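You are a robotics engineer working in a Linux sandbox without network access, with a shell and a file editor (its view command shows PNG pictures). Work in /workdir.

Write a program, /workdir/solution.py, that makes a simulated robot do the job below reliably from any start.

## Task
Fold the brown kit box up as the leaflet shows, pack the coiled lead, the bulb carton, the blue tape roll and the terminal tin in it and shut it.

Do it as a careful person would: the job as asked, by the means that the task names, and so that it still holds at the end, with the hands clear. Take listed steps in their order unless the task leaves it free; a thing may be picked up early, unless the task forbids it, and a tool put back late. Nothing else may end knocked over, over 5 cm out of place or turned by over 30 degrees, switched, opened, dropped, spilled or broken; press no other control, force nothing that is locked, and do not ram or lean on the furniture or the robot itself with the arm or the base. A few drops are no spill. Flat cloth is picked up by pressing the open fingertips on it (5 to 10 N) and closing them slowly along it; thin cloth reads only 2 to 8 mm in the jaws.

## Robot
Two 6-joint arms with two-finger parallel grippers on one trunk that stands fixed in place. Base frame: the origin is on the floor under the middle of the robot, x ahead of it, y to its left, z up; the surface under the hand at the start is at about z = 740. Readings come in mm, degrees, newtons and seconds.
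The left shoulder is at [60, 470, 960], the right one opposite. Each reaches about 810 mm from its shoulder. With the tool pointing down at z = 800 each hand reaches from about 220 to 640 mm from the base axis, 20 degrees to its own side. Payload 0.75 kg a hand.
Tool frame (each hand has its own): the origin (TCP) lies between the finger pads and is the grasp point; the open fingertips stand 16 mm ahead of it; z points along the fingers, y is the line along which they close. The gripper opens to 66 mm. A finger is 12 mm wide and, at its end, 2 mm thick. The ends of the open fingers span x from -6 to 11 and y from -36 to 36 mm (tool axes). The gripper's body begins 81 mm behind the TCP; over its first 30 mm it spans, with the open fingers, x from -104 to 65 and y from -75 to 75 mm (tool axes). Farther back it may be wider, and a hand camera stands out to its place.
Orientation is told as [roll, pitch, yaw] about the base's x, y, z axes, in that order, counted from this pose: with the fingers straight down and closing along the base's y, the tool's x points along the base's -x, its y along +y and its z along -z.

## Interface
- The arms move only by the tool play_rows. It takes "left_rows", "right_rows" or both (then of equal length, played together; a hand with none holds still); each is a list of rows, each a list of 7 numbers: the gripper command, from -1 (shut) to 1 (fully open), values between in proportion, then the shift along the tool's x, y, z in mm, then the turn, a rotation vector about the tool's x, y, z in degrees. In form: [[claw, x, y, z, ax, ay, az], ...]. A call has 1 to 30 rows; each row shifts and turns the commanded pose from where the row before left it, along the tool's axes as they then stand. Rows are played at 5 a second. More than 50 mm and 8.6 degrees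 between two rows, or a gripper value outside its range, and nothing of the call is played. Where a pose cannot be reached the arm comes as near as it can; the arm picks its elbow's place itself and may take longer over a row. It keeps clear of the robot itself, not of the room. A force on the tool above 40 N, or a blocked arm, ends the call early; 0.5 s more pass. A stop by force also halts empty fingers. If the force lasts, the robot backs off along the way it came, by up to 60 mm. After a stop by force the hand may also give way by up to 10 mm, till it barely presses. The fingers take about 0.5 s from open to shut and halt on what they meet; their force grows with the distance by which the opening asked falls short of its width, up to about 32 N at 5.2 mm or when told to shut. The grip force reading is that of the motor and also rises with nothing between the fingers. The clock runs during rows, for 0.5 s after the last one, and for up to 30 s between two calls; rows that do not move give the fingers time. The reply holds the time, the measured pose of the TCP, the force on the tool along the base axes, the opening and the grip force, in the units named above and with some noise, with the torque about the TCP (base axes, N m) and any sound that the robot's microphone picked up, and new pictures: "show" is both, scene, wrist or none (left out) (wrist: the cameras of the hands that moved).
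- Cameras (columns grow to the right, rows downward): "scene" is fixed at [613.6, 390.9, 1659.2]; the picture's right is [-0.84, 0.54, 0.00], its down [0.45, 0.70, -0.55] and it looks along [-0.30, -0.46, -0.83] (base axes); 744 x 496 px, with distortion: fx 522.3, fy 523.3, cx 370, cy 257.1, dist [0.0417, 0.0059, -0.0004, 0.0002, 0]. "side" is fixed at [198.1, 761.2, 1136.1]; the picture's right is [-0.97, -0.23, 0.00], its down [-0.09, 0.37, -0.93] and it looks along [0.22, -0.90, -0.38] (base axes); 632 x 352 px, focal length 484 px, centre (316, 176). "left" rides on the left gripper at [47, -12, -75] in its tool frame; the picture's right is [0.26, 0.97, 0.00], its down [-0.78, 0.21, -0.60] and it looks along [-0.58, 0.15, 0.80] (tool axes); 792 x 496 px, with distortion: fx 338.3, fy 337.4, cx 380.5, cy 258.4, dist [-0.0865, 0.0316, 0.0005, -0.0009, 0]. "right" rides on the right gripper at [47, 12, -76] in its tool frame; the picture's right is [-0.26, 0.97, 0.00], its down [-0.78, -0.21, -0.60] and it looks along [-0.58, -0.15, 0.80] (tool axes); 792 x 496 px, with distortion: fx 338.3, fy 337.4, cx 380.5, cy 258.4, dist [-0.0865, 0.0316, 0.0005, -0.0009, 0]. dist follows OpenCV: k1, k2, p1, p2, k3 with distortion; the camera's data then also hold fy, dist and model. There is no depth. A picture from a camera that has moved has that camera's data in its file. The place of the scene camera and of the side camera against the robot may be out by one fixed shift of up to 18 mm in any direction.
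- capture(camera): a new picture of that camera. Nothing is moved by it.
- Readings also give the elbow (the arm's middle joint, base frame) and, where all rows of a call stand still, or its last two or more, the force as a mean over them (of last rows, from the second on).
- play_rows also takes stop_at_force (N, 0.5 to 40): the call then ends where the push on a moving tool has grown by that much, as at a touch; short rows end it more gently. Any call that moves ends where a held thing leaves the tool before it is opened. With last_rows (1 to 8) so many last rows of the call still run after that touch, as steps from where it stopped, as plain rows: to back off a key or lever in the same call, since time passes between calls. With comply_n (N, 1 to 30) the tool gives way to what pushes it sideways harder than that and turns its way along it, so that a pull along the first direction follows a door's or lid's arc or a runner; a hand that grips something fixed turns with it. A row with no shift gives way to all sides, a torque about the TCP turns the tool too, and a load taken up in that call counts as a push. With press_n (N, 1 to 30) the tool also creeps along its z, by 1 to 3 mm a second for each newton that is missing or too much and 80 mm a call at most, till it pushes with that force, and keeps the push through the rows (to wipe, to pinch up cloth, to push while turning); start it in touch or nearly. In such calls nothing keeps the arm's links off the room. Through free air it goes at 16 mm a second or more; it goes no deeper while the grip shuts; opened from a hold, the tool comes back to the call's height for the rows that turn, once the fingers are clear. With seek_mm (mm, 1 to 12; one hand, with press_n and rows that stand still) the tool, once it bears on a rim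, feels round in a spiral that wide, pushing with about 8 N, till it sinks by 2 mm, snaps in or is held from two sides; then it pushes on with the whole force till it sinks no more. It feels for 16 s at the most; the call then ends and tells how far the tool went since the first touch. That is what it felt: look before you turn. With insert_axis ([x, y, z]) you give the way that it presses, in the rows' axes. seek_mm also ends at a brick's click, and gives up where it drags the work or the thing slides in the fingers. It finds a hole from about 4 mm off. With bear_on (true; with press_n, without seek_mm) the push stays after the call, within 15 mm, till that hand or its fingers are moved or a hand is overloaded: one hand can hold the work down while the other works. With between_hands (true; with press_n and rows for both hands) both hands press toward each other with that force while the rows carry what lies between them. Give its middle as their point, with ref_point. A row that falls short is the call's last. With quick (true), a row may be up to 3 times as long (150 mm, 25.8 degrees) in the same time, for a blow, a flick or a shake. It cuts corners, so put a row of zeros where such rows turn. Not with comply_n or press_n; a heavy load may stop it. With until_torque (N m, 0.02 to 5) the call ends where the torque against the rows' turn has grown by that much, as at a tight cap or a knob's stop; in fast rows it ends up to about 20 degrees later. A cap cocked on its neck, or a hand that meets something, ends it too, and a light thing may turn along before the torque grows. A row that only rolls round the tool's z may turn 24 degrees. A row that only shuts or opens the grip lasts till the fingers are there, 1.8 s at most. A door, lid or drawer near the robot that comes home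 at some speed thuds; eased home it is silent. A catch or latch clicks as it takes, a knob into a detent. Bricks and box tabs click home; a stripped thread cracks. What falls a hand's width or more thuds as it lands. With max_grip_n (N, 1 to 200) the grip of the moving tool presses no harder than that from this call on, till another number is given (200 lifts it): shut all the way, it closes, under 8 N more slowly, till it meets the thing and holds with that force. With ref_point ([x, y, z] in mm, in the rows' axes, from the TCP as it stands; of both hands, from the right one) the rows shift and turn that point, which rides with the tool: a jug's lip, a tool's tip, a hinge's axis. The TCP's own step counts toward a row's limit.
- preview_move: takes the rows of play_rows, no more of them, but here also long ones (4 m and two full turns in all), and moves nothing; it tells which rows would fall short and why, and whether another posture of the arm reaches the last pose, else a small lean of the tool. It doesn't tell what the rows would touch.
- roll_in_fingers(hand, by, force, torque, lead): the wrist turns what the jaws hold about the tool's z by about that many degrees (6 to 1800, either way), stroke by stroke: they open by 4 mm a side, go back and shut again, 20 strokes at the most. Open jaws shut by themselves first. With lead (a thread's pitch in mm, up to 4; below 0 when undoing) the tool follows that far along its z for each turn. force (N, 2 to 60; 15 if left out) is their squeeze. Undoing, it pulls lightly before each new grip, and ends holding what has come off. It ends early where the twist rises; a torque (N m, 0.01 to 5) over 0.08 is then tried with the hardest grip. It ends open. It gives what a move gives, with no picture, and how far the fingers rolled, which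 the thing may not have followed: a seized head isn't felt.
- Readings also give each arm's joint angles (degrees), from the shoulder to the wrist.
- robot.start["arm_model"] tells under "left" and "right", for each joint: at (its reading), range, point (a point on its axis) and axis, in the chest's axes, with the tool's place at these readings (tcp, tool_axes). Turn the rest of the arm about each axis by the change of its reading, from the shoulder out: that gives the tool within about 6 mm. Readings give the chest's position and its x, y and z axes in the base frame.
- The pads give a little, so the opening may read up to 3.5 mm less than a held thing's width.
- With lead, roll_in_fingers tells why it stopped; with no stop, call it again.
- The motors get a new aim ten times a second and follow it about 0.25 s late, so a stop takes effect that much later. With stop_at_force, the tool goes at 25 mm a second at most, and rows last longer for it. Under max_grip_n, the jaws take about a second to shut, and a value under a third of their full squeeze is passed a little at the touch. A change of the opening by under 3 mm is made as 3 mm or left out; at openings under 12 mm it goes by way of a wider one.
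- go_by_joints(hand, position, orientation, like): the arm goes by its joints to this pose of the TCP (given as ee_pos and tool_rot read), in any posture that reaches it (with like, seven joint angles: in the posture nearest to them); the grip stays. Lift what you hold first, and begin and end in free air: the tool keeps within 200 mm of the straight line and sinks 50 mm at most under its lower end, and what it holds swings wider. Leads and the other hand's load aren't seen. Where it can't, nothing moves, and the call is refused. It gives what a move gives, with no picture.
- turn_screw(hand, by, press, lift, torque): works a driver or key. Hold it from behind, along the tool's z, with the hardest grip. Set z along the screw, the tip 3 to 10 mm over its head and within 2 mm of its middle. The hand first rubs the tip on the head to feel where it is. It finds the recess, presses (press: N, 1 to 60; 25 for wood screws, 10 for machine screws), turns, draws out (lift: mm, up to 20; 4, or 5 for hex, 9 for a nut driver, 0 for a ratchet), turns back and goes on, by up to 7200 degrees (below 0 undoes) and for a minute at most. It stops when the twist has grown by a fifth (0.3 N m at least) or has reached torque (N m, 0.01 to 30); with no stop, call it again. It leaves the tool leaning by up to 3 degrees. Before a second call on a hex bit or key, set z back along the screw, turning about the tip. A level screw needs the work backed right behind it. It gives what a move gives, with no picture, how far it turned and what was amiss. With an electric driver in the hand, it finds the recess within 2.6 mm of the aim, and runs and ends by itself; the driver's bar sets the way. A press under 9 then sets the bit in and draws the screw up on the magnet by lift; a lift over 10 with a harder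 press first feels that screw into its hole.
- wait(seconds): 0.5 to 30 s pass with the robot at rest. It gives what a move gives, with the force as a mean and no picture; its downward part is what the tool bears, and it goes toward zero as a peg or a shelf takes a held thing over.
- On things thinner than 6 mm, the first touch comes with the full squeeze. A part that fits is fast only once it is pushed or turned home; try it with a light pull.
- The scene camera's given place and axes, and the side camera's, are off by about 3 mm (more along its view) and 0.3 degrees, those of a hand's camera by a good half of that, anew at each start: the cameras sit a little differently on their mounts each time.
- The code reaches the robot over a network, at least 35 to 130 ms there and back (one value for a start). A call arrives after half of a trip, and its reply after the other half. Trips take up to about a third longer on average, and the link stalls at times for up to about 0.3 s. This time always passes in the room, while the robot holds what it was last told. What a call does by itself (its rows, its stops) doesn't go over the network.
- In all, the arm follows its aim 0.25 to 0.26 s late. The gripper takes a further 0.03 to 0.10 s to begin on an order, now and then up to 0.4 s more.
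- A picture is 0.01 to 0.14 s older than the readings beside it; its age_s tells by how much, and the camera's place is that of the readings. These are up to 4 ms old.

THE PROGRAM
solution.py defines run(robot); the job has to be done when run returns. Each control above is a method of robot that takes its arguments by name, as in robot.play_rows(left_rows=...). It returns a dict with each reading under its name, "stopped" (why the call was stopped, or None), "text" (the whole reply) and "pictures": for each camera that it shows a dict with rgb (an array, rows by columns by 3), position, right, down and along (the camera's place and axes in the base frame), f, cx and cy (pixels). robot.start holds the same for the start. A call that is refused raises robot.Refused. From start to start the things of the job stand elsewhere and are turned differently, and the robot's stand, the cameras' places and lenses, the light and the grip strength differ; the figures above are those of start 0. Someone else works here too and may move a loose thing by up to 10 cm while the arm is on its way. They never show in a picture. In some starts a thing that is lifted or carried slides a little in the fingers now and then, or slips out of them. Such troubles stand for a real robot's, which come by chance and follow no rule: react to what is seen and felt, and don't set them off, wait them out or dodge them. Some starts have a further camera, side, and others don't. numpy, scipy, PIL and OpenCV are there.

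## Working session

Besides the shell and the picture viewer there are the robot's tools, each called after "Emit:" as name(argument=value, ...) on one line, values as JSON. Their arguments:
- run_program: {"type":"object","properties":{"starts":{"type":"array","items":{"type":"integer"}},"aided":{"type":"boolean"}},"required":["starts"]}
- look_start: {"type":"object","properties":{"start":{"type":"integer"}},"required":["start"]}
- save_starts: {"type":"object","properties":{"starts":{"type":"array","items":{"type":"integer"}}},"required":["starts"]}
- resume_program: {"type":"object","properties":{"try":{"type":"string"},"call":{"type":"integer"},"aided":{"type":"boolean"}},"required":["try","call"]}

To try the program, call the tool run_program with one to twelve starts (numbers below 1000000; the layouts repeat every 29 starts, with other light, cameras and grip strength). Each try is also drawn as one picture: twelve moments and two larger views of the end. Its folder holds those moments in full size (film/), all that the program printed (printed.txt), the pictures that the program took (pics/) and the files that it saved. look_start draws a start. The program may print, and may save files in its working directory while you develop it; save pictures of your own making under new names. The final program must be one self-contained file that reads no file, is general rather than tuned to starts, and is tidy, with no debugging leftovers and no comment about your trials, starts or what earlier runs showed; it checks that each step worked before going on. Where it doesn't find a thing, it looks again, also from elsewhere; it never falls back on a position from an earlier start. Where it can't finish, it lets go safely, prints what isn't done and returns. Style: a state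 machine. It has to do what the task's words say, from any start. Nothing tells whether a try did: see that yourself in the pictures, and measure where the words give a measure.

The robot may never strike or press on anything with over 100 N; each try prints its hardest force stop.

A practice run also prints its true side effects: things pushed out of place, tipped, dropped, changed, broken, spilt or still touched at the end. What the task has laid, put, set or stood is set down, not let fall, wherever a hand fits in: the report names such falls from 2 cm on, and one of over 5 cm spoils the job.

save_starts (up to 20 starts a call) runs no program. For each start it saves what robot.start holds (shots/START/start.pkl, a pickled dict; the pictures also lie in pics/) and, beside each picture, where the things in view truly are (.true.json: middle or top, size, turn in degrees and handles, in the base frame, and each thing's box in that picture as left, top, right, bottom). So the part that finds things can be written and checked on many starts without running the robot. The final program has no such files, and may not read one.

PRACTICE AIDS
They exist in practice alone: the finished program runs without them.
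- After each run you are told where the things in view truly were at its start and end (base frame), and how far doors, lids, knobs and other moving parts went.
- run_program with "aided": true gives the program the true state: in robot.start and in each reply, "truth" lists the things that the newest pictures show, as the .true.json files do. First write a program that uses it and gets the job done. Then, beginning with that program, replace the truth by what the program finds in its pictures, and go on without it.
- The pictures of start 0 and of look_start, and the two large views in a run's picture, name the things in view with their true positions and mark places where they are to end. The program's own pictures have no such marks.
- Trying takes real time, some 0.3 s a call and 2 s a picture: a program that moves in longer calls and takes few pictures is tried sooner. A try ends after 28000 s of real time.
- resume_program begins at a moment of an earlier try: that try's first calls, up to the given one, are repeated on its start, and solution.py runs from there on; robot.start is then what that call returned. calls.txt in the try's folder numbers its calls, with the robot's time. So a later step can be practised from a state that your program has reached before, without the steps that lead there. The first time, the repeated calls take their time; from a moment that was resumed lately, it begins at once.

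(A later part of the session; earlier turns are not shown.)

View /workdir/work/a.png

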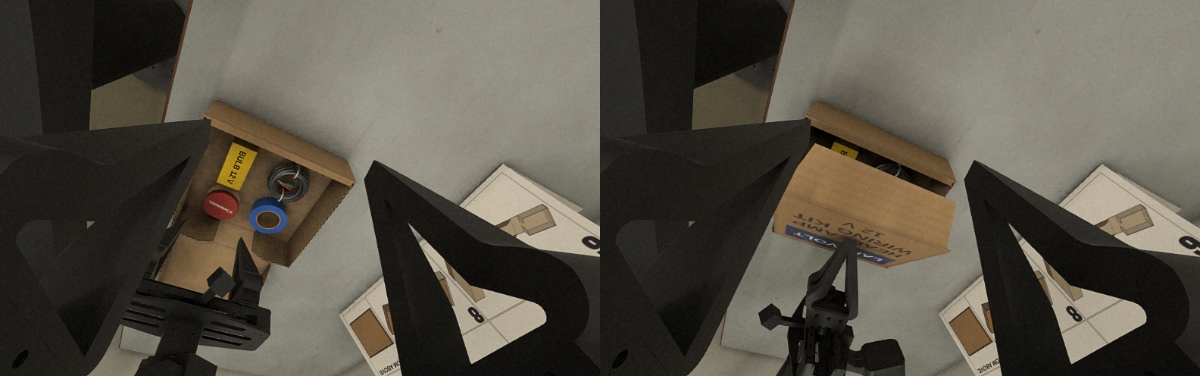

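Emit:
run_program(starts=[152,153,154,155,156,162,163,164,165,166,167,168])

```text
start 152: the program ran to its end; ended at 1242 s after 583 calls; force stops 0; side effects: none; picture: runs/083_start152/film.png
truly, at the start (base frame, mm): brown kit box middle [467.0, -9.0, 741.0], turned 166.0 degrees; coiled lead middle [319.0, 206.0, 750.0], turned -110.0 degrees; brown kit box inside top [467.0, -10.0, 742.0], turned 166.0 degrees; bulb carton middle [545.0, 248.0, 754.0], turned -24.0 degrees; blue tape roll middle [642.0, 240.0, 749.0], turned 16.0 degrees; terminal tin middle [501.0, -426.0, 750.0], turned -54.0 degrees; brown kit box right back ear middle [331.0, -90.0, 741.0], turned to 0.0 degrees (shut 90.0, open 0.0); brown kit box right side middle [358.0, 18.0, 741.0], turned to -0.0 degrees (shut 90.0, open 0.0); brown kit box back wall middle [440.0, -117.0, 741.0], turned to -0.0 degrees (shut 90.0, open 0.0); brown kit box right lid wing middle [314.0, -201.0, 741.0], turned to 0.0 degrees (shut 90.0, open 0.0); brown kit box right front ear middle [384.0, 127.0, 741.0], turned to -0.0 degrees (shut 90.0, open 0.0); brown kit box lid middle [415.0, -222.0, 741.0], turned to 0.0 degrees (shut 90.0, open 0.0); brown kit box front wall middle [494.0, 100.0, 741.0], turned to -0.0 degrees (shut 90.0, open 0.0); brown kit box wall top middle [501.0, 128.0, 741.0], turned to -0.0 degrees (shut 90.0, open 0.0); brown kit box inner wall middle [507.0, 156.0, 741.0], turned to -0.0 degrees (shut 90.0, open 0.0); brown kit box left back ear middle [550.0, -144.0, 741.0], turned to 0.0 degrees (shut 90.0, open 0.0)
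truly, at the end (base frame, mm): brown kit box middle [386.0, 6.0, 741.0], turned -180.0 degrees; coiled lead middle [417.0, 38.0, 753.0], turned -154.0 degrees; brown kit box inside top [386.0, 5.0, 742.0], turned -180.0 degrees; bulb carton middle [347.0, 36.0, 756.0], turned -90.0 degrees; blue tape roll middle [417.0, -27.0, 752.0], turned -51.0 degrees; terminal tin middle [356.0, -34.0, 753.0], turned -146.0 degrees; brown kit box wall top middle [386.0, 89.0, 794.0], turned to 85.1 degrees (shut 90.0, open 0.0); brown kit box lid flap middle [386.0, 82.0, 772.0], turned to 87.6 degrees (shut 90.0, open 0.0); brown kit box front wall middle [386.0, 92.0, 768.0], turned to 89.5 degrees (shut 90.0, open 0.0); brown kit box right front ear middle [329.0, 89.0, 767.0], turned to 89.6 degrees (shut 90.0, open 0.0); brown kit box inner wall middle [386.0, 86.0, 768.0], turned to 94.1 degrees (shut 90.0, open 0.0); brown kit box left front ear middle [443.0, 89.0, 767.0], turned to 89.6 degrees (shut 90.0, open 0.0); brown kit box lid middle [386.0, 0.0, 794.0], turned to 92.1 degrees (shut 90.0, open 0.0); brown kit box back wall middle [387.0, -80.0, 768.0], turned to 87.6 degrees (shut 90.0, open 0.0); brown kit box right back ear middle [329.0, -77.0, 767.0], turned to 89.5 degrees (shut 90.0, open 0.0); brown kit box right lid wing middle [304.0, 4.0, 773.0], turned to 90.5 degrees (shut 90.0, open 0.0)
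truly, parts that move: brown kit box right back ear turns from 90 (shut) to 0 (open) degrees: 0 at the start, -40.4 to 142.3 on the way, 89.5 at the end; brown kit box right side turns from 90 (shut) to 0 (open) degrees: -0 at the start, -10.1 to 151 on the way, 90.3 at the end; brown kit box back wall turns from 90 (shut) to 0 (open) degrees: -0 at the start, -1.2 to 87.8 on the way, 87.6 at the end; brown kit box right lid wing turns from 90 (shut) to 0 (open) degrees: 0 at the start, 0 to 151.9 on the way, 90.5 at the end; brown kit box right front ear turns from 90 (shut) to 0 (open) degrees: -0 at the start, -40.5 to 140.3 on the way, 89.6 at the end; brown kit box lid turns from 90 (shut) to 0 (open) degrees: 0 at the start, -1.9 to 92.2 on the way, 92.1 at the end; brown kit box front wall turns from 90 (shut) to 0 (open) degrees: -0 at the start, -0.9 to 90.8 on the way, 89.5 at the end; brown kit box wall top turns from 90 (shut) to 0 (open) degrees: -0 at the start, -0.5 to 99.5 on the way, 85.1 at the end

start 153: the program ran to its end; ended at 1254 s after 582 calls; force stops 0; side effects: none; picture: runs/083_start153/film.png
truly, at the start (base frame, mm): brown kit box middle [402.0, -36.0, 741.0], turned 166.0 degrees; coiled lead middle [288.0, 217.0, 750.0], turned 61.0 degrees; brown kit box inside top [402.0, -37.0, 742.0], turned 166.0 degrees; bulb carton middle [420.0, 303.0, 754.0], turned 98.0 degrees; blue tape roll middle [636.0, 148.0, 749.0], turned 147.0 degrees; terminal tin middle [367.0, -503.0, 750.0], turned -155.0 degrees; brown kit box right front ear middle [322.0, 101.0, 741.0], turned to -0.0 degrees (shut 90.0, open 0.0); brown kit box back wall middle [374.0, -144.0, 741.0], turned to -0.0 degrees (shut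 90.0, open 0.0); brown kit box right back ear middle [266.0, -116.0, 741.0], turned to 0.0 degrees (shut 90.0, open 0.0); brown kit box wall top middle [438.0, 101.0, 741.0], turned to -0.0 degrees (shut 90.0, open 0.0); brown kit box inner wall middle [445.0, 129.0, 741.0], turned to -0.0 degrees (shut 90.0, open 0.0); brown kit box front wall middle [430.0, 73.0, 741.0], turned to -0.0 degrees (shut 90.0, open 0.0); brown kit box lid middle [348.0, -248.0, 741.0], turned to 0.0 degrees (shut 90.0, open 0.0); brown kit box right lid wing middle [247.0, -226.0, 741.0], turned to 0.0 degrees (shut 90.0, open 0.0); brown kit box right side middle [293.0, -8.0, 741.0], turned to 0.0 degrees (shut 90.0, open 0.0); brown kit box left back ear middle [483.0, -172.0, 741.0], turned to 0.0 degrees (shut 90.0, open 0.0)
truly, at the end (base frame, mm): brown kit box middle [386.0, 9.0, 741.0], turned -178.0 degrees; coiled lead middle [415.0, 43.0, 753.0], turned 21.0 degrees; brown kit box inside top [386.0, 8.0, 742.0], turned -178.0 degrees; bulb carton middle [346.0, 39.0, 756.0], turned 93.0 degrees; blue tape roll middle [417.0, -20.0, 752.0], turned 88.0 degrees; terminal tin middle [355.0, -31.0, 753.0], turned 123.0 degrees; brown kit box wall top middle [383.0, 92.0, 794.0], turned to 86.1 degrees (shut 90.0, open 0.0); brown kit box lid flap middle [383.0, 85.0, 776.0], turned to 87.5 degrees (shut 90.0, open 0.0); brown kit box front wall middle [383.0, 95.0, 768.0], turned to 89.5 degrees (shut 90.0, open 0.0); brown kit box inner wall middle [383.0, 89.0, 768.0], turned to 94.3 degrees (shut 90.0, open 0.0); brown kit box right front ear middle [326.0, 90.0, 767.0], turned to 89.6 degrees (shut 90.0, open 0.0); brown kit box left front ear middle [440.0, 94.0, 767.0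], turned to 89.6 degrees (shut 90.0, open 0.0); brown kit box lid middle [387.0, 3.0, 796.0], turned to 90.9 degrees (shut 90.0, open 0.0); brown kit box back wall middle [390.0, -78.0, 768.0], turned to 87.5 degrees (shut 90.0, open 0.0); brown kit box right back ear middle [332.0, -76.0, 767.0], turned to 89.5 degrees (shut 90.0, open 0.0); brown kit box right lid wing middle [304.0, 4.0, 775.0], turned to 89.6 degrees (shut 90.0, open 0.0)
truly, parts that move: brown kit box right front ear turns from 90 (shut) to 0 (open) degrees: -0 at the start, -51 to 139.8 on the way, 89.6 at the end; brown kit box back wall turns from 90 (shut) to 0 (open) degrees: -0 at the start, -0.5 to 88.1 on the way, 87.5 at the end; brown kit box right back ear turns from 90 (shut) to 0 (open) degrees: 0 at the start, -50.9 to 146.5 on the way, 89.5 at the end; brown kit box wall top turns from 90 (shut) to 0 (open) degrees: -0 at the start, -0.1 to 100.1 on the way, 86.1 at the end; brown kit box inner wall turns from 90 (shut) to 0 (open) degrees: -0 at the start, -3.8 to 107.6 on the way, 94.3 at the end; brown kit box front wall turns from 90 (shut) to 0 (open) degrees: -0 at the start, -0.1 to 90.6 on the way, 89.5 at the end; brown kit box lid turns from 90 (shut) to 0 (open) degrees: 0 at the start, -1.1 to 90.9 on the way, 90.9 at the end; brown kit box right lid wing turns from 90 (shut) to 0 (open) degrees: 0 at the start, 0 to 151.3 on the way, 89.6 at the end

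start 154: the program ran to its end; ended at 1285 s after 569 calls; force stops 0; side effects: none; picture: runs/083_start154/film.png
truly, at the start (base frame, mm): brown kit box middle [467.0, -98.0, 741.0], turned 177.0 degrees; coiled lead middle [320.0, 284.0, 750.0], turned -162.0 degrees; brown kit box inside top [467.0, -100.0, 742.0], turned 177.0 degrees; bulb carton middle [655.0, 202.0, 754.0], turned -172.0 degrees; blue tape roll middle [424.0, 294.0, 749.0], turned 99.0 degrees; terminal tin middle [449.0, -506.0, 750.0], turned -154.0 degrees; brown kit box right side middle [355.0, -92.0, 741.0], turned to -0.0 degrees (shut 90.0, open 0.0); brown kit box right back ear middle [348.0, -203.0, 741.0], turned to 0.0 degrees (shut 90.0, open 0.0); brown kit box right front ear middle [361.0, 20.0, 741.0], turned to -0.0 degrees (shut 90.0, open 0.0); brown kit box inner wall middle [477.0, 71.0, 741.0], turned to -0.0 degrees (shut 90.0, open 0.0); brown kit box back wall middle [461.0, -210.0, 741.0], turned to -0.0 degrees (shut 90.0, open 0.0); brown kit box wall top middle [475.0, 43.0, 741.0], turned to -0.0 degrees (shut 90.0, open 0.0); brown kit box front wall middle [473.0, 14.0, 741.0], turned to -0.0 degrees (shut 90.0, open 0.0); brown kit box right lid wing middle [352.0, -315.0, 741.0], turned to 0.0 degrees (shut 90.0, open 0.0); brown kit box lid middle [455.0, -317.0, 741.0], turned to 0.0 degrees (shut 90.0, open 0.0); brown kit box left side middle [579.0, -105.0, 741.0], turned to -0.0 degrees (shut 90.0, open 0.0)
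truly, at the end (base frame, mm): brown kit box middle [377.0, 7.0, 741.0], turned -178.0 degrees; coiled lead middle [404.0, 34.0, 753.0], turned 145.0 degrees; brown kit box inside top [377.0, 5.0, 742.0], turned -178.0 degrees; bulb carton middle [337.0, 33.0, 756.0], turned 91.0 degrees; blue tape roll middle [408.0, -26.0, 752.0], turned -142.0 degrees; terminal tin middle [344.0, -36.0, 753.0], turned 122.0 degrees; brown kit box wall top middle [374.0, 90.0, 794.0], turned to 92.9 degrees (shut 90.0, open 0.0); brown kit box lid flap middle [374.0, 83.0, 776.0], turned to 87.3 degrees (shut 90.0, open 0.0); brown kit box front wall middle [374.0, 93.0, 768.0], turned to 89.5 degrees (shut 90.0, open 0.0); brown kit box right front ear middle [317.0, 88.0, 768.0], turned to 89.6 degrees (shut 90.0, open 0.0); brown kit box inner wall middle [374.0, 87.0, 768.0], turned to 87.6 degrees (shut 90.0, open 0.0); brown kit box left front ear middle [431.0, 91.0, 767.0], turned to 89.6 degrees (shut 90.0, open 0.0); brown kit box lid middle [377.0, 0.0, 796.0], turned to 91.1 degrees (shut 90.0, open 0.0); brown kit box back wall middle [379.0, -80.0, 768.0], turned to 87.6 degrees (shut 90.0, open 0.0); brown kit box right back ear middle [322.0, -78.0, 767.0], turned to 89.5 degrees (shut 90.0, open 0.0); brown kit box right lid wing middle [295.0, 2.0, 775.0], turned to 91.0 degrees (shut 90.0, open 0.0)
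truly, parts that move: brown kit box right side turns from 90 (shut) to 0 (open) degrees: -0 at the start, -11.9 to 149.9 on the way, 89.8 at the end; brown kit box right back ear turns from 90 (shut) to 0 (open) degrees: 0 at the start, -35.9 to 144 on the way, 89.5 at the end; brown kit box right front ear turns from 90 (shut) to 0 (open) degrees: -0 at the start, -36 to 140.3 on the way, 89.6 at the end; brown kit box inner wall turns from 90 (shut) to 0 (open) degrees: -0 at the start, -3.7 to 108 on the way, 87.6 at the end; brown kit box back wall turns from 90 (shut) to 0 (open) degrees: -0 at the start, -1.1 to 90 on the way, 87.6 at the end; brown kit box wall top turns from 90 (shut) to 0 (open) degrees: -0 at the start, -0.5 to 100 on the way, 92.9 at the end; brown kit box front wall turns from 90 (shut) to 0 (open) degrees: -0 at the start, -0.1 to 90.6 on the way, 89.5 at the end; brown kit box right lid wing turns from 90 (shut) to 0 (open) degrees: 0 at the start, 0 to 154.3 on the way, 91 at the end

start 155: the program ran to its end; ended at 1234 s after 551 calls; force stops 0; side effects: none; picture: runs/083_start155/film.png
truly, at the start (base frame, mm): brown kit box middle [428.0, -61.0, 741.0], turned 176.0 degrees; coiled lead middle [399.0, 213.0, 750.0], turned -59.0 degrees; brown kit box inside top [427.0, -62.0, 742.0], turned 176.0 degrees; bulb carton middle [580.0, 147.0, 754.0], turned -100.0 degrees; blue tape roll middle [526.0, 322.0, 749.0], turned -30.0 degrees; terminal tin middle [455.0, -482.0, 750.0], turned -160.0 degrees; brown kit box inner wall middle [441.0, 109.0, 741.0], turned to -0.0 degrees (shut 90.0, open 0.0); brown kit box wall top middle [439.0, 80.0, 741.0], turned to -0.0 degrees (shut 90.0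, open 0.0); brown kit box right front ear middle [324.0, 60.0, 741.0], turned to -0.0 degrees (shut 90.0, open 0.0); brown kit box front wall middle [436.0, 51.0, 741.0], turned to -0.0 degrees (shut 90.0, open 0.0); brown kit box left front ear middle [548.0, 42.0, 741.0], turned to -0.0 degrees (shut 90.0, open 0.0); brown kit box right side middle [315.0, -52.0, 741.0], turned to -0.0 degrees (shut 90.0, open 0.0); brown kit box right back ear middle [307.0, -163.0, 741.0], turned to 0.0 degrees (shut 90.0, open 0.0); brown kit box back wall middle [419.0, -172.0, 741.0], turned to -0.0 degrees (shut 90.0, open 0.0); brown kit box left side middle [540.0, -69.0, 741.0], turned to -0.0 degrees (shut 90.0, open 0.0); brown kit box right lid wing middle [308.0, -275.0, 741.0], turned to 0.0 degrees (shut 90.0, open 0.0)
truly, at the end (base frame, mm): brown kit box middle [389.0, 7.0, 741.0], turned -178.0 degrees; coiled lead middle [420.0, 37.0, 753.0], turned -109.0 degrees; brown kit box inside top [389.0, 5.0, 742.0], turned -178.0 degrees; bulb carton middle [348.0, 36.0, 756.0], turned -88.0 degrees; blue tape roll middle [422.0, -29.0, 752.0], turned 79.0 degrees; terminal tin middle [358.0, -34.0, 753.0], turned 113.0 degrees; brown kit box wall top middle [386.0, 89.0, 794.0], turned to 87.7 degrees (shut 90.0, open 0.0); brown kit box front wall middle [386.0, 92.0, 768.0], turned to 89.5 degrees (shut 90.0, open 0.0); brown kit box lid flap middle [387.0, 83.0, 770.0], turned to 85.7 degrees (shut 90.0, open 0.0); brown kit box inner wall middle [387.0, 87.0, 768.0], turned to 92.8 degrees (shut 90.0, open 0.0); brown kit box right front ear middle [330.0, 87.0, 767.0], turned to 89.6 degrees (shut 90.0, open 0.0); brown kit box left front ear middle [443.0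, 91.0, 767.0], turned to 89.6 degrees (shut 90.0, open 0.0); brown kit box lid middle [390.0, 0.0, 793.0], turned to 92.8 degrees (shut 90.0, open 0.0); brown kit box back wall middle [393.0, -80.0, 768.0], turned to 87.7 degrees (shut 90.0, open 0.0); brown kit box right back ear middle [335.0, -78.0, 767.0], turned to 89.5 degrees (shut 90.0, open 0.0); brown kit box right lid wing middle [307.0, 1.0, 772.0], turned to 89.9 degrees (shut 90.0, open 0.0)
truly, parts that move: brown kit box inner wall turns from 90 (shut) to 0 (open) degrees: -0 at the start, -3.9 to 107.5 on the way, 92.8 at the end; brown kit box wall top turns from 90 (shut) to 0 (open) degrees: -0 at the start, -0.1 to 98.2 on the way, 87.7 at the end; brown kit box right front ear turns from 90 (shut) to 0 (open) degrees: -0 at the start, -44.7 to 139.7 on the way, 89.6 at the end; brown kit box front wall turns from 90 (shut) to 0 (open) degrees: -0 at the start, -0.9 to 90.5 on the way, 89.5 at the end; brown kit box left front ear turns from 90 (shut) to 0 (open) degrees: -0 at the start, -62.6 to 141.4 on the way, 89.6 at the end; brown kit box right side turns from 90 (shut) to 0 (open) degrees: -0 at the start, -6.9 to 152 on the way, 90.1 at the end; brown kit box right back ear turns from 90 (shut) to 0 (open) degrees: 0 at the start, -44.6 to 143.7 on the way, 89.5 at the end; brown kit box back wall turns from 90 (shut) to 0 (open) degrees: -0 at the start, -0.6 to 88.3 on the way, 87.7 at the end

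start 156: the program ran to its end; ended at 1293 s after 594 calls; force stops 0; side effects: none; picture: runs/083_start156/film.png
truly, at the start (base frame, mm): brown kit box middle [391.0, 40.0, 741.0], turned -174.0 degrees; coiled lead middle [418.0, 363.0, 750.0], turned -22.0 degrees; brown kit box inside top [391.0, 39.0, 742.0], turned -174.0 degrees; bulb carton middle [340.0, 286.0, 754.0], turned -111.0 degrees; blue tape roll middle [592.0, 234.0, 749.0], turned 169.0 degrees; terminal tin middle [502.0, -399.0, 750.0], turned -176.0 degrees; brown kit box right back ear middle [290.0, -82.0, 741.0], turned to 0.0 degrees (shut 90.0, open 0.0); brown kit box back wall middle [402.0, -71.0, 741.0], turned to -0.0 degrees (shut 90.0, open 0.0); brown kit box inner wall middle [374.0, 209.0, 741.0], turned to -0.0 degrees (shut 90.0, open 0.0); brown kit box right side middle [279.0, 29.0, 741.0], turned to -0.0 degrees (shut 90.0, open 0.0); brown kit box wall top middle [376.0, 181.0, 741.0], turned to -0.0 degrees (shut 90.0, open 0.0); brown kit box right lid wing middle [311.0, -192.0, 741.0], turned to 0.0 degrees (shut 90.0, open 0.0); brown kit box lid middle [413.0, -178.0, 741.0], turned to 0.0 degrees (shut 90.0, open 0.0); brown kit box front wall middle [379.0, 152.0, 741.0], turned to -0.0 degrees (shut 90.0, open 0.0); brown kit box left front ear middle [491.0, 163.0, 741.0], turned to -0.0 degrees (shut 90.0, open 0.0); brown kit box left back ear middle [514.0, -59.0, 741.0], turned to 0.0 degrees (shut 90.0, open 0.0)
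truly, at the end (base frame, mm): brown kit box middle [384.0, 1.0, 741.0], turned 180.0 degrees; coiled lead middle [414.0, 29.0, 753.0], turned -92.0 degrees; brown kit box inside top [384.0, -1.0, 742.0], turned 180.0 degrees; bulb carton middle [346.0, 33.0, 756.0], turned -90.0 degrees; blue tape roll middle [415.0, -35.0, 752.0], turned 104.0 degrees; terminal tin middle [356.0, -37.0, 753.0], turned 84.0 degrees; brown kit box wall top middle [384.0, 84.0, 794.0], turned to 88.3 degrees (shut 90.0, open 0.0); brown kit box front wall middle [384.0, 87.0, 768.0], turned to 89.5 degrees (shut 90.0, open 0.0); brown kit box right front ear middle [327.0, 84.0, 767.0], turned to 89.6 degrees (shut 90.0, open 0.0); brown kit box inner wall middle [384.0, 81.0, 768.0], turned to 92.2 degrees (shut 90.0, open 0.0); brown kit box lid flap middle [384.0, 77.0, 769.0], turned to 85.4 degrees (shut 90.0, open 0.0); brown kit box left front ear middle [441.0, 84.0, 767.0], turned to 89.6 degrees (shut 90.0, open 0.0); brown kit box lid middle [384.0, -6.0, 793.0], turned to 93.1 degrees (shut 90.0, open 0.0); brown kit box back wall middle [384.0, -86.0, 768.0], turned to 87.7 degrees (shut 90.0, open 0.0); brown kit box right back ear middle [327.0, -82.0, 767.0], turned to 89.5 degrees (shut 90.0, open 0.0); brown kit box right lid wing middle [302.0, -2.0, 772.0], turned to 91.2 degrees (shut 90.0, open 0.0)
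truly, parts that move: brown kit box right back ear turns from 90 (shut) to 0 (open) degrees: 0 at the start, -29.2 to 143.3 on the way, 89.5 at the end; brown kit box back wall turns from 90 (shut) to 0 (open) degrees: -0 at the start, -0.7 to 88.7 on the way, 87.7 at the end; brown kit box inner wall turns from 90 (shut) to 0 (open) degrees: -0 at the start, -3.7 to 108.8 on the way, 92.2 at the end; brown kit box right side turns from 90 (shut) to 0 (open) degrees: -0 at the start, -12.8 to 148.5 on the way, 90 at the end; brown kit box wall top turns from 90 (shut) to 0 (open) degrees: -0 at the start, -0.3 to 97.3 on the way, 88.3 at the end; brown kit box right lid wing turns from 90 (shut) to 0 (open) degrees: 0 at the start, 0 to 153.3 on the way, 91.2 at the end; brown kit box lid turns from 90 (shut) to 0 (open) degrees: 0 at the start, -0.4 to 93.1 on the way, 93.1 at the end; brown kit box front wall turns from 90 (shut) to 0 (open) degrees: -0 at the start, -1.8 to 90.5 on the way, 89.5 at the end

start 162: the program ran to its end; ended at 1305 s after 639 calls; force stops 0; side effects: none; picture: runs/083_start162/film.png
truly, at the start (base frame, mm): brown kit box middle [382.0, -99.0, 741.0], turned 146.0 degrees; coiled lead middle [309.0, 297.0, 750.0], turned 98.0 degrees; brown kit box inside top [382.0, -100.0, 742.0], turned 146.0 degrees; bulb carton middle [491.0, 178.0, 754.0], turned -74.0 degrees; blue tape roll middle [367.0, 155.0, 749.0], turned -64.0 degrees; terminal tin middle [400.0, -496.0, 750.0], turned 86.0 degrees; brown kit box back wall middle [320.0, -192.0, 741.0], turned to -0.0 degrees (shut 90.0, open 0.0); brown kit box right back ear middle [227.0, -128.0, 741.0], turned to 0.0 degrees (shut 90.0, open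 0.0); brown kit box right side middle [289.0, -36.0, 741.0], turned to 0.0 degrees (shut 90.0, open 0.0); brown kit box right front ear middle [352.0, 57.0, 741.0], turned to -0.0 degrees (shut 90.0, open 0.0); brown kit box left back ear middle [413.0, -254.0, 741.0], turned to 0.0 degrees (shut 90.0, open 0.0); brown kit box left side middle [476.0, -162.0, 741.0], turned to -0.0 degrees (shut 90.0, open 0.0); brown kit box lid middle [260.0, -281.0, 741.0], turned to 0.0 degrees (shut 90.0, open 0.0); brown kit box front wall middle [445.0, -6.0, 741.0], turned to -0.0 degrees (shut 90.0, open 0.0); brown kit box right lid wing middle [172.0, -226.0, 741.0], turned to 0.0 degrees (shut 90.0, open 0.0); brown kit box wall top middle [461.0, 18.0, 741.0], turned to -0.0 degrees (shut 90.0, open 0.0)
truly, at the end (base frame, mm): brown kit box middle [387.0, 5.0, 741.0], turned 180.0 degrees; coiled lead middle [419.0, 37.0, 753.0], turned 44.0 degrees; brown kit box inside top [387.0, 3.0, 742.0], turned 180.0 degrees; bulb carton middle [346.0, 35.0, 756.0], turned -90.0 degrees; blue tape roll middle [415.0, -35.0, 752.0], turned 74.0 degrees; terminal tin middle [352.0, -40.0, 753.0], turned 1.0 degrees; brown kit box wall top middle [387.0, 88.0, 794.0], turned to 90.7 degrees (shut 90.0, open 0.0); brown kit box front wall middle [387.0, 91.0, 768.0], turned to 89.5 degrees (shut 90.0, open 0.0); brown kit box right front ear middle [330.0, 88.0, 767.0], turned to 89.6 degrees (shut 90.0, open 0.0); brown kit box inner wall middle [387.0, 85.0, 768.0], turned to 89.8 degrees (shut 90.0, open 0.0); brown kit box lid flap middle [387.0, 81.0, 768.0], turned to 85.0 degrees (shut 90.0, open 0.0); brown kit box left front ear middle [444.0, 88.0, 767.0], turned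 to 89.6 degrees (shut 90.0, open 0.0); brown kit box lid middle [387.0, -1.0, 792.0], turned to 93.5 degrees (shut 90.0, open 0.0); brown kit box back wall middle [386.0, -82.0, 768.0], turned to 87.7 degrees (shut 90.0, open 0.0); brown kit box right back ear middle [329.0, -78.0, 767.0], turned to 89.5 degrees (shut 90.0, open 0.0); brown kit box right lid wing middle [304.0, 2.0, 771.0], turned to 90.2 degrees (shut 90.0, open 0.0)
truly, parts that move: brown kit box back wall turns from 90 (shut) to 0 (open) degrees: -0 at the start, -0.6 to 87.7 on the way, 87.7 at the end; brown kit box right back ear turns from 90 (shut) to 0 (open) degrees: 0 at the start, -35.1 to 141.5 on the way, 89.5 at the end; brown kit box right side turns from 90 (shut) to 0 (open) degrees: 0 at the start, -11.9 to 150 on the way, 89.9 at the end; brown kit box right front ear turns from 90 (shut) to 0 (open) degrees: -0 at the start, -35.2 to 139.9 on the way, 89.6 at the end; brown kit box left back ear turns from 90 (shut) to 0 (open) degrees: 0 at the start, -50.6 to 148.4 on the way, 89.5 at the end; brown kit box left side turns from 90 (shut) to 0 (open) degrees: -0 at the start, -0 to 153.9 on the way, 89.8 at the end; brown kit box lid turns from 90 (shut) to 0 (open) degrees: 0 at the start, -1.4 to 93.5 on the way, 93.5 at the end; brown kit box front wall turns from 90 (shut) to 0 (open) degrees: -0 at the start, -0.9 to 90.5 on the way, 89.5 at the end

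start 163: the program ran to its end; ended at 1289 s after 608 calls; force stops 0; side effects: none; picture: runs/083_start163/film.png
truly, at the start (base frame, mm): brown kit box middle [446.0, -155.0, 741.0], turned 12.0 degrees; coiled lead middle [467.0, 327.0, 750.0], turned 56.0 degrees; brown kit box inside top [446.0, -154.0, 742.0], turned 12.0 degrees; bulb carton middle [351.0, 255.0, 754.0], turned -172.0 degrees; blue tape roll middle [604.0, 241.0, 749.0], turned 159.0 degrees; terminal tin middle [322.0, -500.0, 750.0], turned -69.0 degrees; brown kit box left side middle [336.0, -179.0, 741.0], turned to -0.0 degrees (shut 90.0, open 0.0); brown kit box left back ear middle [313.0, -70.0, 741.0], turned to 0.0 degrees (shut 90.0, open 0.0); brown kit box lid flap middle [377.0, 160.0, 741.0], turned to 0.0 degrees (shut 90.0, open 0.0); brown kit box left lid wing middle [298.0, 41.0, 741.0], turned to 0.0 degrees (shut 90.0, open 0.0); brown kit box left front ear middle [361.0, -289.0, 741.0], turned to -0.0 degrees (shut 90.0, open 0.0); brown kit box back wall middle [422.0, -46.0, 741.0], turned to -0.0 degrees (shut 90.0, open 0.0); brown kit box lid middle [399.0, 59.0, 741.0], turned to 0.0 degrees (shut 90.0, open 0.0); brown kit box front wall middle [470.0, -265.0, 741.0], turned to -0.0 degrees (shut 90.0, open 0.0); brown kit box right lid wing middle [499.0, 85.0, 741.0], turned to 0.0 degrees (shut 90.0, open 0.0); brown kit box wall top middle [477.0, -293.0, 741.0], turned to -0.0 degrees (shut 90.0, open 0.0)
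truly, at the end (base frame, mm): brown kit box middle [377.0, -3.0, 741.0], turned -1.0 degrees; coiled lead middle [406.0, -34.0, 753.0], turned 157.0 degrees; brown kit box inside top [377.0, -2.0, 742.0], turned -1.0 degrees; bulb carton middle [339.0, -30.0, 756.0], turned -91.0 degrees; blue tape roll middle [407.0, 31.0, 752.0], turned -91.0 degrees; terminal tin middle [345.0, 38.0, 753.0], turned 26.0 degrees; brown kit box wall top middle [375.0, -86.0, 794.0], turned to 86.7 degrees (shut 90.0, open 0.0); brown kit box lid flap middle [375.0, -79.0, 774.0], turned to 86.8 degrees (shut 90.0, open 0.0); brown kit box front wall middle [375.0, -89.0, 768.0], turned to 89.5 degrees (shut 90.0, open 0.0); brown kit box left front ear middle [318.0, -85.0, 768.0], turned to 89.6 degrees (shut 90.0, open 0.0); brown kit box inner wall middle [375.0, -83.0, 768.0], turned to 93.7 degrees (shut 90.0, open 0.0); brown kit box right front ear middle [432.0, -87.0, 767.0], turned to 89.6 degrees (shut 90.0, open 0.0); brown kit box lid middle [377.0, 3.0, 795.0], turned to 91.7 degrees (shut 90.0, open 0.0); brown kit box back wall middle [379.0, 84.0, 768.0], turned to 87.6 degrees (shut 90.0, open 0.0); brown kit box left back ear middle [321.0, 81.0, 768.0], turned to 89.5 degrees (shut 90.0, open 0.0); brown kit box left lid wing middle [295.0, 1.0, 774.0], turned to 92.0 degrees (shut 90.0, open 0.0)
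truly, parts that move: brown kit box left side turns from 90 (shut) to 0 (open) degrees: -0 at the start, -8.9 to 150.3 on the way, 89.2 at the end; brown kit box left back ear turns from 90 (shut) to 0 (open) degrees: 0 at the start, -37.2 to 141.1 on the way, 89.5 at the end; brown kit box lid flap turns from 90 (shut) to 0 (open) degrees: 0 at the start, 0 to 107.4 on the way, 86.8 at the end; brown kit box left lid wing turns from 90 (shut) to 0 (open) degrees: 0 at the start, 0 to 155.1 on the way, 92 at the end; brown kit box left front ear turns from 90 (shut) to 0 (open) degrees: -0 at the start, -37.3 to 139.6 on the way, 89.6 at the end; brown kit box back wall turns from 90 (shut) to 0 (open) degrees: -0 at the start, -0.7 to 90.5 on the way, 87.6 at the end; brown kit box lid turns from 90 (shut) to 0 (open) degrees: 0 at the start, -0.6 to 91.7 on the way, 91.7 at the end; brown kit box front wall turns from 90 (shut) to 0 (open) degrees: -0 at the start, -0.1 to 90.5 on the way, 89.5 at the end

start 164: the program ran to its end; ended at 1316 s after 599 calls; force stops 0; side effects: none; picture: runs/083_start164/film.png
truly, at the start (base frame, mm): brown kit box middle [397.0, -224.0, 741.0], turned -20.0 degrees; coiled lead middle [504.0, 192.0, 750.0], turned -33.0 degrees; brown kit box inside top [398.0, -223.0, 742.0], turned -20.0 degrees; bulb carton middle [616.0, 38.0, 754.0], turned -150.0 degrees; blue tape roll middle [507.0, 364.0, 749.0], turned 113.0 degrees; terminal tin middle [316.0, -484.0, 750.0], turned 153.0 degrees; brown kit box left lid wing middle [377.0, 20.0, 741.0], turned to 0.0 degrees (shut 90.0, open 0.0); brown kit box left side middle [291.0, -186.0, 741.0], turned to -0.0 degrees (shut 90.0, open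 0.0); brown kit box back wall middle [436.0, -119.0, 741.0], turned to -0.0 degrees (shut 90.0, open 0.0); brown kit box front wall middle [359.0, -330.0, 741.0], turned to -0.0 degrees (shut 90.0, open 0.0); brown kit box left back ear middle [330.0, -81.0, 741.0], turned to 0.0 degrees (shut 90.0, open 0.0); brown kit box left front ear middle [253.0, -291.0, 741.0], turned to -0.0 degrees (shut 90.0, open 0.0); brown kit box right side middle [503.0, -263.0, 741.0], turned to -0.0 degrees (shut 90.0, open 0.0); brown kit box wall top middle [349.0, -357.0, 741.0], turned to -0.0 degrees (shut 90.0, open 0.0); brown kit box lid middle [472.0, -18.0, 741.0], turned to 0.0 degrees (shut 90.0, open 0.0); brown kit box lid flap middle [508.0, 79.0, 741.0], turned to 0.0 degrees (shut 90.0, open 0.0)
truly, at the end (base frame, mm): brown kit box middle [379.0, 0.0, 741.0], turned -1.0 degrees; coiled lead middle [410.0, -31.0, 753.0], turned -92.0 degrees; brown kit box inside top [379.0, 2.0, 742.0], turned -1.0 degrees; bulb carton middle [343.0, -27.0, 756.0], turned -91.0 degrees; blue tape roll middle [412.0, 38.0, 752.0], turned -143.0 degrees; terminal tin middle [346.0, 40.0, 753.0], turned -115.0 degrees; brown kit box wall top middle [378.0, -83.0, 794.0], turned to 87.5 degrees (shut 90.0, open 0.0); brown kit box front wall middle [378.0, -85.0, 768.0], turned to 89.5 degrees (shut 90.0, open 0.0); brown kit box lid flap middle [378.0, -76.0, 770.0], turned to 85.5 degrees (shut 90.0, open 0.0); brown kit box inner wall middle [378.0, -80.0, 768.0], turned to 93.0 degrees (shut 90.0, open 0.0); brown kit box left front ear middle [321.0, -82.0, 767.0], turned to 89.6 degrees (shut 90.0, open 0.0); brown kit box right front ear middle [435.0, -83.0, 767.0],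 turned to 89.6 degrees (shut 90.0, open 0.0); brown kit box lid middle [380.0, 7.0, 793.0], turned to 93.0 degrees (shut 90.0, open 0.0); brown kit box back wall middle [381.0, 87.0, 768.0], turned to 87.7 degrees (shut 90.0, open 0.0); brown kit box left back ear middle [323.0, 84.0, 767.0], turned to 89.5 degrees (shut 90.0, open 0.0); brown kit box left lid wing middle [298.0, 5.0, 772.0], turned to 91.2 degrees (shut 90.0, open 0.0)
truly, parts that move: brown kit box left lid wing turns from 90 (shut) to 0 (open) degrees: 0 at the start, 0 to 154.2 on the way, 91.2 at the end; brown kit box left side turns from 90 (shut) to 0 (open) degrees: -0 at the start, -10.9 to 149.6 on the way, 89.9 at the end; brown kit box back wall turns from 90 (shut) to 0 (open) degrees: -0 at the start, -1.1 to 87.7 on the way, 87.7 at the end; brown kit box front wall turns from 90 (shut) to 0 (open) degrees: -0 at the start, -0.2 to 90.5 on the way, 89.5 at the end; brown kit box left back ear turns from 90 (shut) to 0 (open) degrees: 0 at the start, -34.1 to 138.9 on the way, 89.5 at the end; brown kit box left front ear turns from 90 (shut) to 0 (open) degrees: -0 at the start, -34.2 to 140.8 on the way, 89.6 at the end; brown kit box right side turns from 90 (shut) to 0 (open) degrees: -0 at the start, -0 to 159.1 on the way, 89.9 at the end; brown kit box wall top turns from 90 (shut) to 0 (open) degrees: -0 at the start, -0.4 to 99.4 on the way, 87.5 at the end

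start 165: the program ran to its end; ended at 1416 s after 680 calls; force stops 0; side effects: none; picture: runs/083_start165/film.png
truly, at the start (base frame, mm): brown kit box middle [426.0, -37.0, 741.0], turned 143.0 degrees; coiled lead middle [514.0, 244.0, 750.0], turned -168.0 degrees; brown kit box inside top [425.0, -38.0, 742.0], turned 143.0 degrees; bulb carton middle [407.0, 292.0, 754.0], turned 169.0 degrees; blue tape roll middle [617.0, 151.0, 749.0], turned 164.0 degrees; terminal tin middle [478.0, -381.0, 750.0], turned 1.0 degrees; brown kit box back wall middle [358.0, -126.0, 741.0], turned to -0.0 degrees (shut 90.0, open 0.0); brown kit box left back ear middle [448.0, -193.0, 741.0], turned to 0.0 degrees (shut 90.0, open 0.0); brown kit box lid middle [293.0, -212.0, 741.0], turned to -0.0 degrees (shut 90.0, open 0.0); brown kit box left lid wing middle [373.0, -276.0, 741.0], turned to 0.0 degrees (shut 90.0, open 0.0); brown kit box left side middle [516.0, -105.0, 741.0], turned to -0.0 degrees (shut 90.0, open 0.0); brown kit box right front ear middle [404.0, 121.0, 741.0], turned to -0.0 degrees (shut 90.0, open 0.0); brown kit box right back ear middle [269.0, -58.0, 741.0], turned to 0.0 degrees (shut 90.0, open 0.0); brown kit box right lid wing middle [209.0, -152.0, 741.0], turned to 0.0 degrees (shut 90.0, open 0.0); brown kit box right side middle [336.0, 31.0, 741.0], turned to 0.0 degrees (shut 90.0, open 0.0); brown kit box lid flap middle [231.0, -294.0, 741.0], turned to 0.0 degrees (shut 90.0, open 0.0)
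truly, at the end (base frame, mm): brown kit box middle [377.0, 7.0, 741.0], turned -179.0 degrees; coiled lead middle [408.0, 36.0, 753.0], turned 128.0 degrees; brown kit box inside top [377.0, 5.0, 742.0], turned -179.0 degrees; bulb carton middle [341.0, 30.0, 756.0], turned 92.0 degrees; blue tape roll middle [409.0, -30.0, 752.0], turned -74.0 degrees; terminal tin middle [345.0, -32.0, 753.0], turned -98.0 degrees; brown kit box wall top middle [375.0, 90.0, 794.0], turned to 85.7 degrees (shut 90.0, open 0.0); brown kit box lid flap middle [375.0, 83.0, 774.0], turned to 86.8 degrees (shut 90.0, open 0.0); brown kit box front wall middle [375.0, 92.0, 768.0], turned to 89.5 degrees (shut 90.0, open 0.0); brown kit box right front ear middle [318.0, 88.0, 768.0], turned to 89.6 degrees (shut 90.0, open 0.0); brown kit box inner wall middle [375.0, 87.0, 768.0], turned to 94.8 degrees (shut 90.0, open 0.0); brown kit box left front ear middle [432.0, 90.0, 767.0], turned to 89.6 degrees (shut 90.0, open 0.0); brown kit box lid middle [377.0, 0.0, 795.0], turned to 91.7 degrees (shut 90.0, open 0.0); brown kit box back wall middle [378.0, -80.0, 768.0], turned to 87.6 degrees (shut 90.0, open 0.0); brown kit box right back ear middle [321.0, -77.0, 768.0], turned to 89.5 degrees (shut 90.0, open 0.0); brown kit box right lid wing middle [295.0, 2.0, 774.0], turned to 90.5 degrees (shut 90.0, open 0.0)
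truly, parts that move: brown kit box back wall turns from 90 (shut) to 0 (open) degrees: -0 at the start, -0.5 to 89.8 on the way, 87.6 at the end; brown kit box left back ear turns from 90 (shut) to 0 (open) degrees: 0 at the start, -68.1 to 148.5 on the way, 89.5 at the end; brown kit box lid turns from 90 (shut) to 0 (open) degrees: -0 at the start, -1.4 to 91.7 on the way, 91.7 at the end; brown kit box left lid wing turns from 90 (shut) to 0 (open) degrees: 0 at the start, 0 to 157.3 on the way, 91.8 at the end; brown kit box left side turns from 90 (shut) to 0 (open) degrees: -0 at the start, -0 to 158.7 on the way, 90.4 at the end; brown kit box right front ear turns from 90 (shut) to 0 (open) degrees: -0 at the start, -27.7 to 140.4 on the way, 89.6 at the end; brown kit box right back ear turns from 90 (shut) to 0 (open) degrees: 0 at the start, -27.7 to 146.4 on the way, 89.5 at the end; brown kit box right lid wing turns from 90 (shut) to 0 (open) degrees: 0 at the start, 0 to 153.2 on the way, 90.5 at the end
make room: the coiled lead has been moved

start 166: the program ran to its end; ended at 1337 s after 624 calls; force stops 0; side effects: none; picture: runs/083_start166/film.png
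truly, at the start (base frame, mm): brown kit box middle [365.0, 8.0, 741.0], turned -169.0 degrees; coiled lead middle [345.0, 283.0, 750.0], turned 60.0 degrees; brown kit box inside top [365.0, 6.0, 742.0], turned -169.0 degrees; bulb carton middle [594.0, 205.0, 754.0], turned -104.0 degrees; blue tape roll middle [495.0, 250.0, 749.0], turned -101.0 degrees; terminal tin middle [457.0, -405.0, 750.0], turned -28.0 degrees; brown kit box inner wall middle [333.0, 175.0, 741.0], turned to -0.0 degrees (shut 90.0, open 0.0); brown kit box wall top middle [338.0, 146.0, 741.0], turned to -0.0 degrees (shut 90.0, open 0.0); brown kit box front wall middle [344.0, 118.0, 741.0], turned to -0.0 degrees (shut 90.0, open 0.0); brown kit box left front ear middle [454.0, 139.0, 741.0], turned to -0.0 degrees (shut 90.0, open 0.0); brown kit box right back ear middle [276.0, -123.0, 741.0], turned to 0.0 degrees (shut 90.0, open 0.0); brown kit box right side middle [255.0, -14.0, 741.0], turned to -0.0 degrees (shut 90.0, open 0.0); brown kit box right front ear middle [234.0, 97.0, 741.0], turned to -0.0 degrees (shut 90.0, open 0.0); brown kit box back wall middle [386.0, -102.0, 741.0], turned to -0.0 degrees (shut 90.0, open 0.0); brown kit box left side middle [476.0, 29.0, 741.0], turned to -0.0 degrees (shut 90.0, open 0.0); brown kit box right lid wing middle [306.0, -231.0, 741.0], turned to 0.0 degrees (shut 90.0, open 0.0)
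truly, at the end (base frame, mm): brown kit box middle [385.0, 7.0, 741.0], turned -179.0 degrees; coiled lead middle [417.0, 35.0, 753.0], turned 6.0 degrees; brown kit box inside top [385.0, 6.0, 742.0], turned -179.0 degrees; bulb carton middle [347.0, 36.0, 756.0], turned -89.0 degrees; blue tape roll middle [415.0, -27.0, 752.0], turned 16.0 degrees; terminal tin middle [353.0, -30.0, 753.0], turned -127.0 degrees; brown kit box wall top middle [384.0, 90.0, 794.0], turned to 90.2 degrees (shut 90.0, open 0.0); brown kit box lid flap middle [384.0, 84.0, 772.0], turned to 87.1 degrees (shut 90.0, open 0.0); brown kit box front wall middle [384.0, 93.0, 768.0], turned to 89.5 degrees (shut 90.0, open 0.0); brown kit box right front ear middle [327.0, 90.0, 768.0], turned to 89.6 degrees (shut 90.0, open 0.0); brown kit box inner wall middle [384.0, 88.0, 768.0], turned to 90.2 degrees (shut 90.0, open 0.0); brown kit box left front ear middle [441.0, 91.0, 768.0], turned to 89.6 degrees (shut 90.0, open 0.0); brown kit box lid middle [385.0, 2.0, 794.0], turned to 91.6 degrees (shut 90.0, open 0.0); brown kit box back wall middle [386.0, -79.0, 768.0], turned to 88.2 degrees (shut 90.0, open 0.0); brown kit box right back ear middle [328.0, -76.0, 768.0], turned to 89.5 degrees (shut 90.0, open 0.0); brown kit box right lid wing middle [303.0, 4.0, 773.0], turned to 90.5 degrees (shut 90.0, open 0.0)
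truly, parts that move: brown kit box inner wall turns from 90 (shut) to 0 (open) degrees: -0 at the start, -3.3 to 106.1 on the way, 90.2 at the end; brown kit box wall top turns from 90 (shut) to 0 (open) degrees: -0 at the start, -0.3 to 98.2 on the way, 90.2 at the end; brown kit box front wall turns from 90 (shut) to 0 (open) degrees: -0 at the start, -1 to 90.5 on the way, 89.5 at the end; brown kit box left front ear turns from 90 (shut) to 0 (open) degrees: -0 at the start, -43.3 to 141 on the way, 89.6 at the end; brown kit box right back ear turns from 90 (shut) to 0 (open) degrees: 0 at the start, -34.2 to 138.8 on the way, 89.5 at the end; brown kit box right side turns from 90 (shut) to 0 (open) degrees: -0 at the start, -11.6 to 149.6 on the way, 89.2 at the end; brown kit box right front ear turns from 90 (shut) to 0 (open) degrees: -0 at the start, -34.3 to 140 on the way, 89.6 at the end; brown kit box back wall turns from 90 (shut) to 0 (open) degrees: -0 at the start, -0.7 to 89.9 on the way, 88.2 at the end

start 167: the program ran to its end; ended at 1293 s after 584 calls; force stops 0; side effects: none; picture: runs/083_start167/film.png
truly, at the start (base frame, mm): brown kit box middle [466.0, -30.0, 741.0], turned 171.0 degrees; coiled lead middle [386.0, 258.0, 750.0], turned 6.0 degrees; brown kit box inside top [466.0, -32.0, 742.0], turned 171.0 degrees; bulb carton middle [473.0, 226.0, 754.0], turned -90.0 degrees; blue tape roll middle [532.0, 283.0, 749.0], turned -2.0 degrees; terminal tin middle [377.0, -528.0, 750.0], turned -81.0 degrees; brown kit box right back ear middle [338.0, -123.0, 741.0], turned to 0.0 degrees (shut 90.0, open 0.0); brown kit box right front ear middle [373.0, 98.0, 741.0], turned to -0.0 degrees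 (shut 90.0, open 0.0); brown kit box right side middle [355.0, -13.0, 741.0], turned to -0.0 degrees (shut 90.0, open 0.0); brown kit box inner wall middle [493.0, 138.0, 741.0], turned to -0.0 degrees (shut 90.0, open 0.0); brown kit box back wall middle [449.0, -141.0, 741.0], turned to -0.0 degrees (shut 90.0, open 0.0); brown kit box right lid wing middle [330.0, -234.0, 741.0], turned to 0.0 degrees (shut 90.0, open 0.0); brown kit box wall top middle [488.0, 109.0, 741.0], turned to -0.0 degrees (shut 90.0, open 0.0); brown kit box front wall middle [484.0, 81.0, 741.0], turned to -0.0 degrees (shut 90.0, open 0.0); brown kit box lid middle [432.0, -247.0, 741.0], turned to 0.0 degrees (shut 90.0, open 0.0); brown kit box left back ear middle [560.0, -158.0, 741.0], turned to 0.0 degrees (shut 90.0, open 0.0)
truly, at the end (base frame, mm): brown kit box middle [382.0, 4.0, 741.0], turned -180.0 degrees; coiled lead middle [412.0, 34.0, 753.0], turned -52.0 degrees; brown kit box inside top [382.0, 2.0, 742.0], turned -180.0 degrees; bulb carton middle [339.0, 36.0, 756.0], turned -90.0 degrees; blue tape roll middle [412.0, -31.0, 752.0], turned 107.0 degrees; terminal tin middle [351.0, -33.0, 753.0], turned -162.0 degrees; brown kit box wall top middle [382.0, 87.0, 794.0], turned to 86.5 degrees (shut 90.0, open 0.0); brown kit box lid flap middle [382.0, 80.0, 772.0], turned to 86.6 degrees (shut 90.0, open 0.0); brown kit box front wall middle [382.0, 89.0, 768.0], turned to 89.5 degrees (shut 90.0, open 0.0); brown kit box right front ear middle [325.0, 86.0, 768.0], turned to 89.6 degrees (shut 90.0, open 0.0); brown kit box inner wall middle [382.0, 84.0, 768.0], turned to 94.0 degrees (shut 90.0, open 0.0); brown kit box left front ear middle [439.0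, 87.0, 767.0], turned to 89.6 degrees (shut 90.0, open 0.0); brown kit box lid middle [382.0, -2.0, 794.0], turned to 92.0 degrees (shut 90.0, open 0.0); brown kit box back wall middle [383.0, -83.0, 768.0], turned to 88.1 degrees (shut 90.0, open 0.0); brown kit box right back ear middle [325.0, -80.0, 768.0], turned to 89.5 degrees (shut 90.0, open 0.0); brown kit box right lid wing middle [300.0, 1.0, 773.0], turned to 91.0 degrees (shut 90.0, open 0.0)
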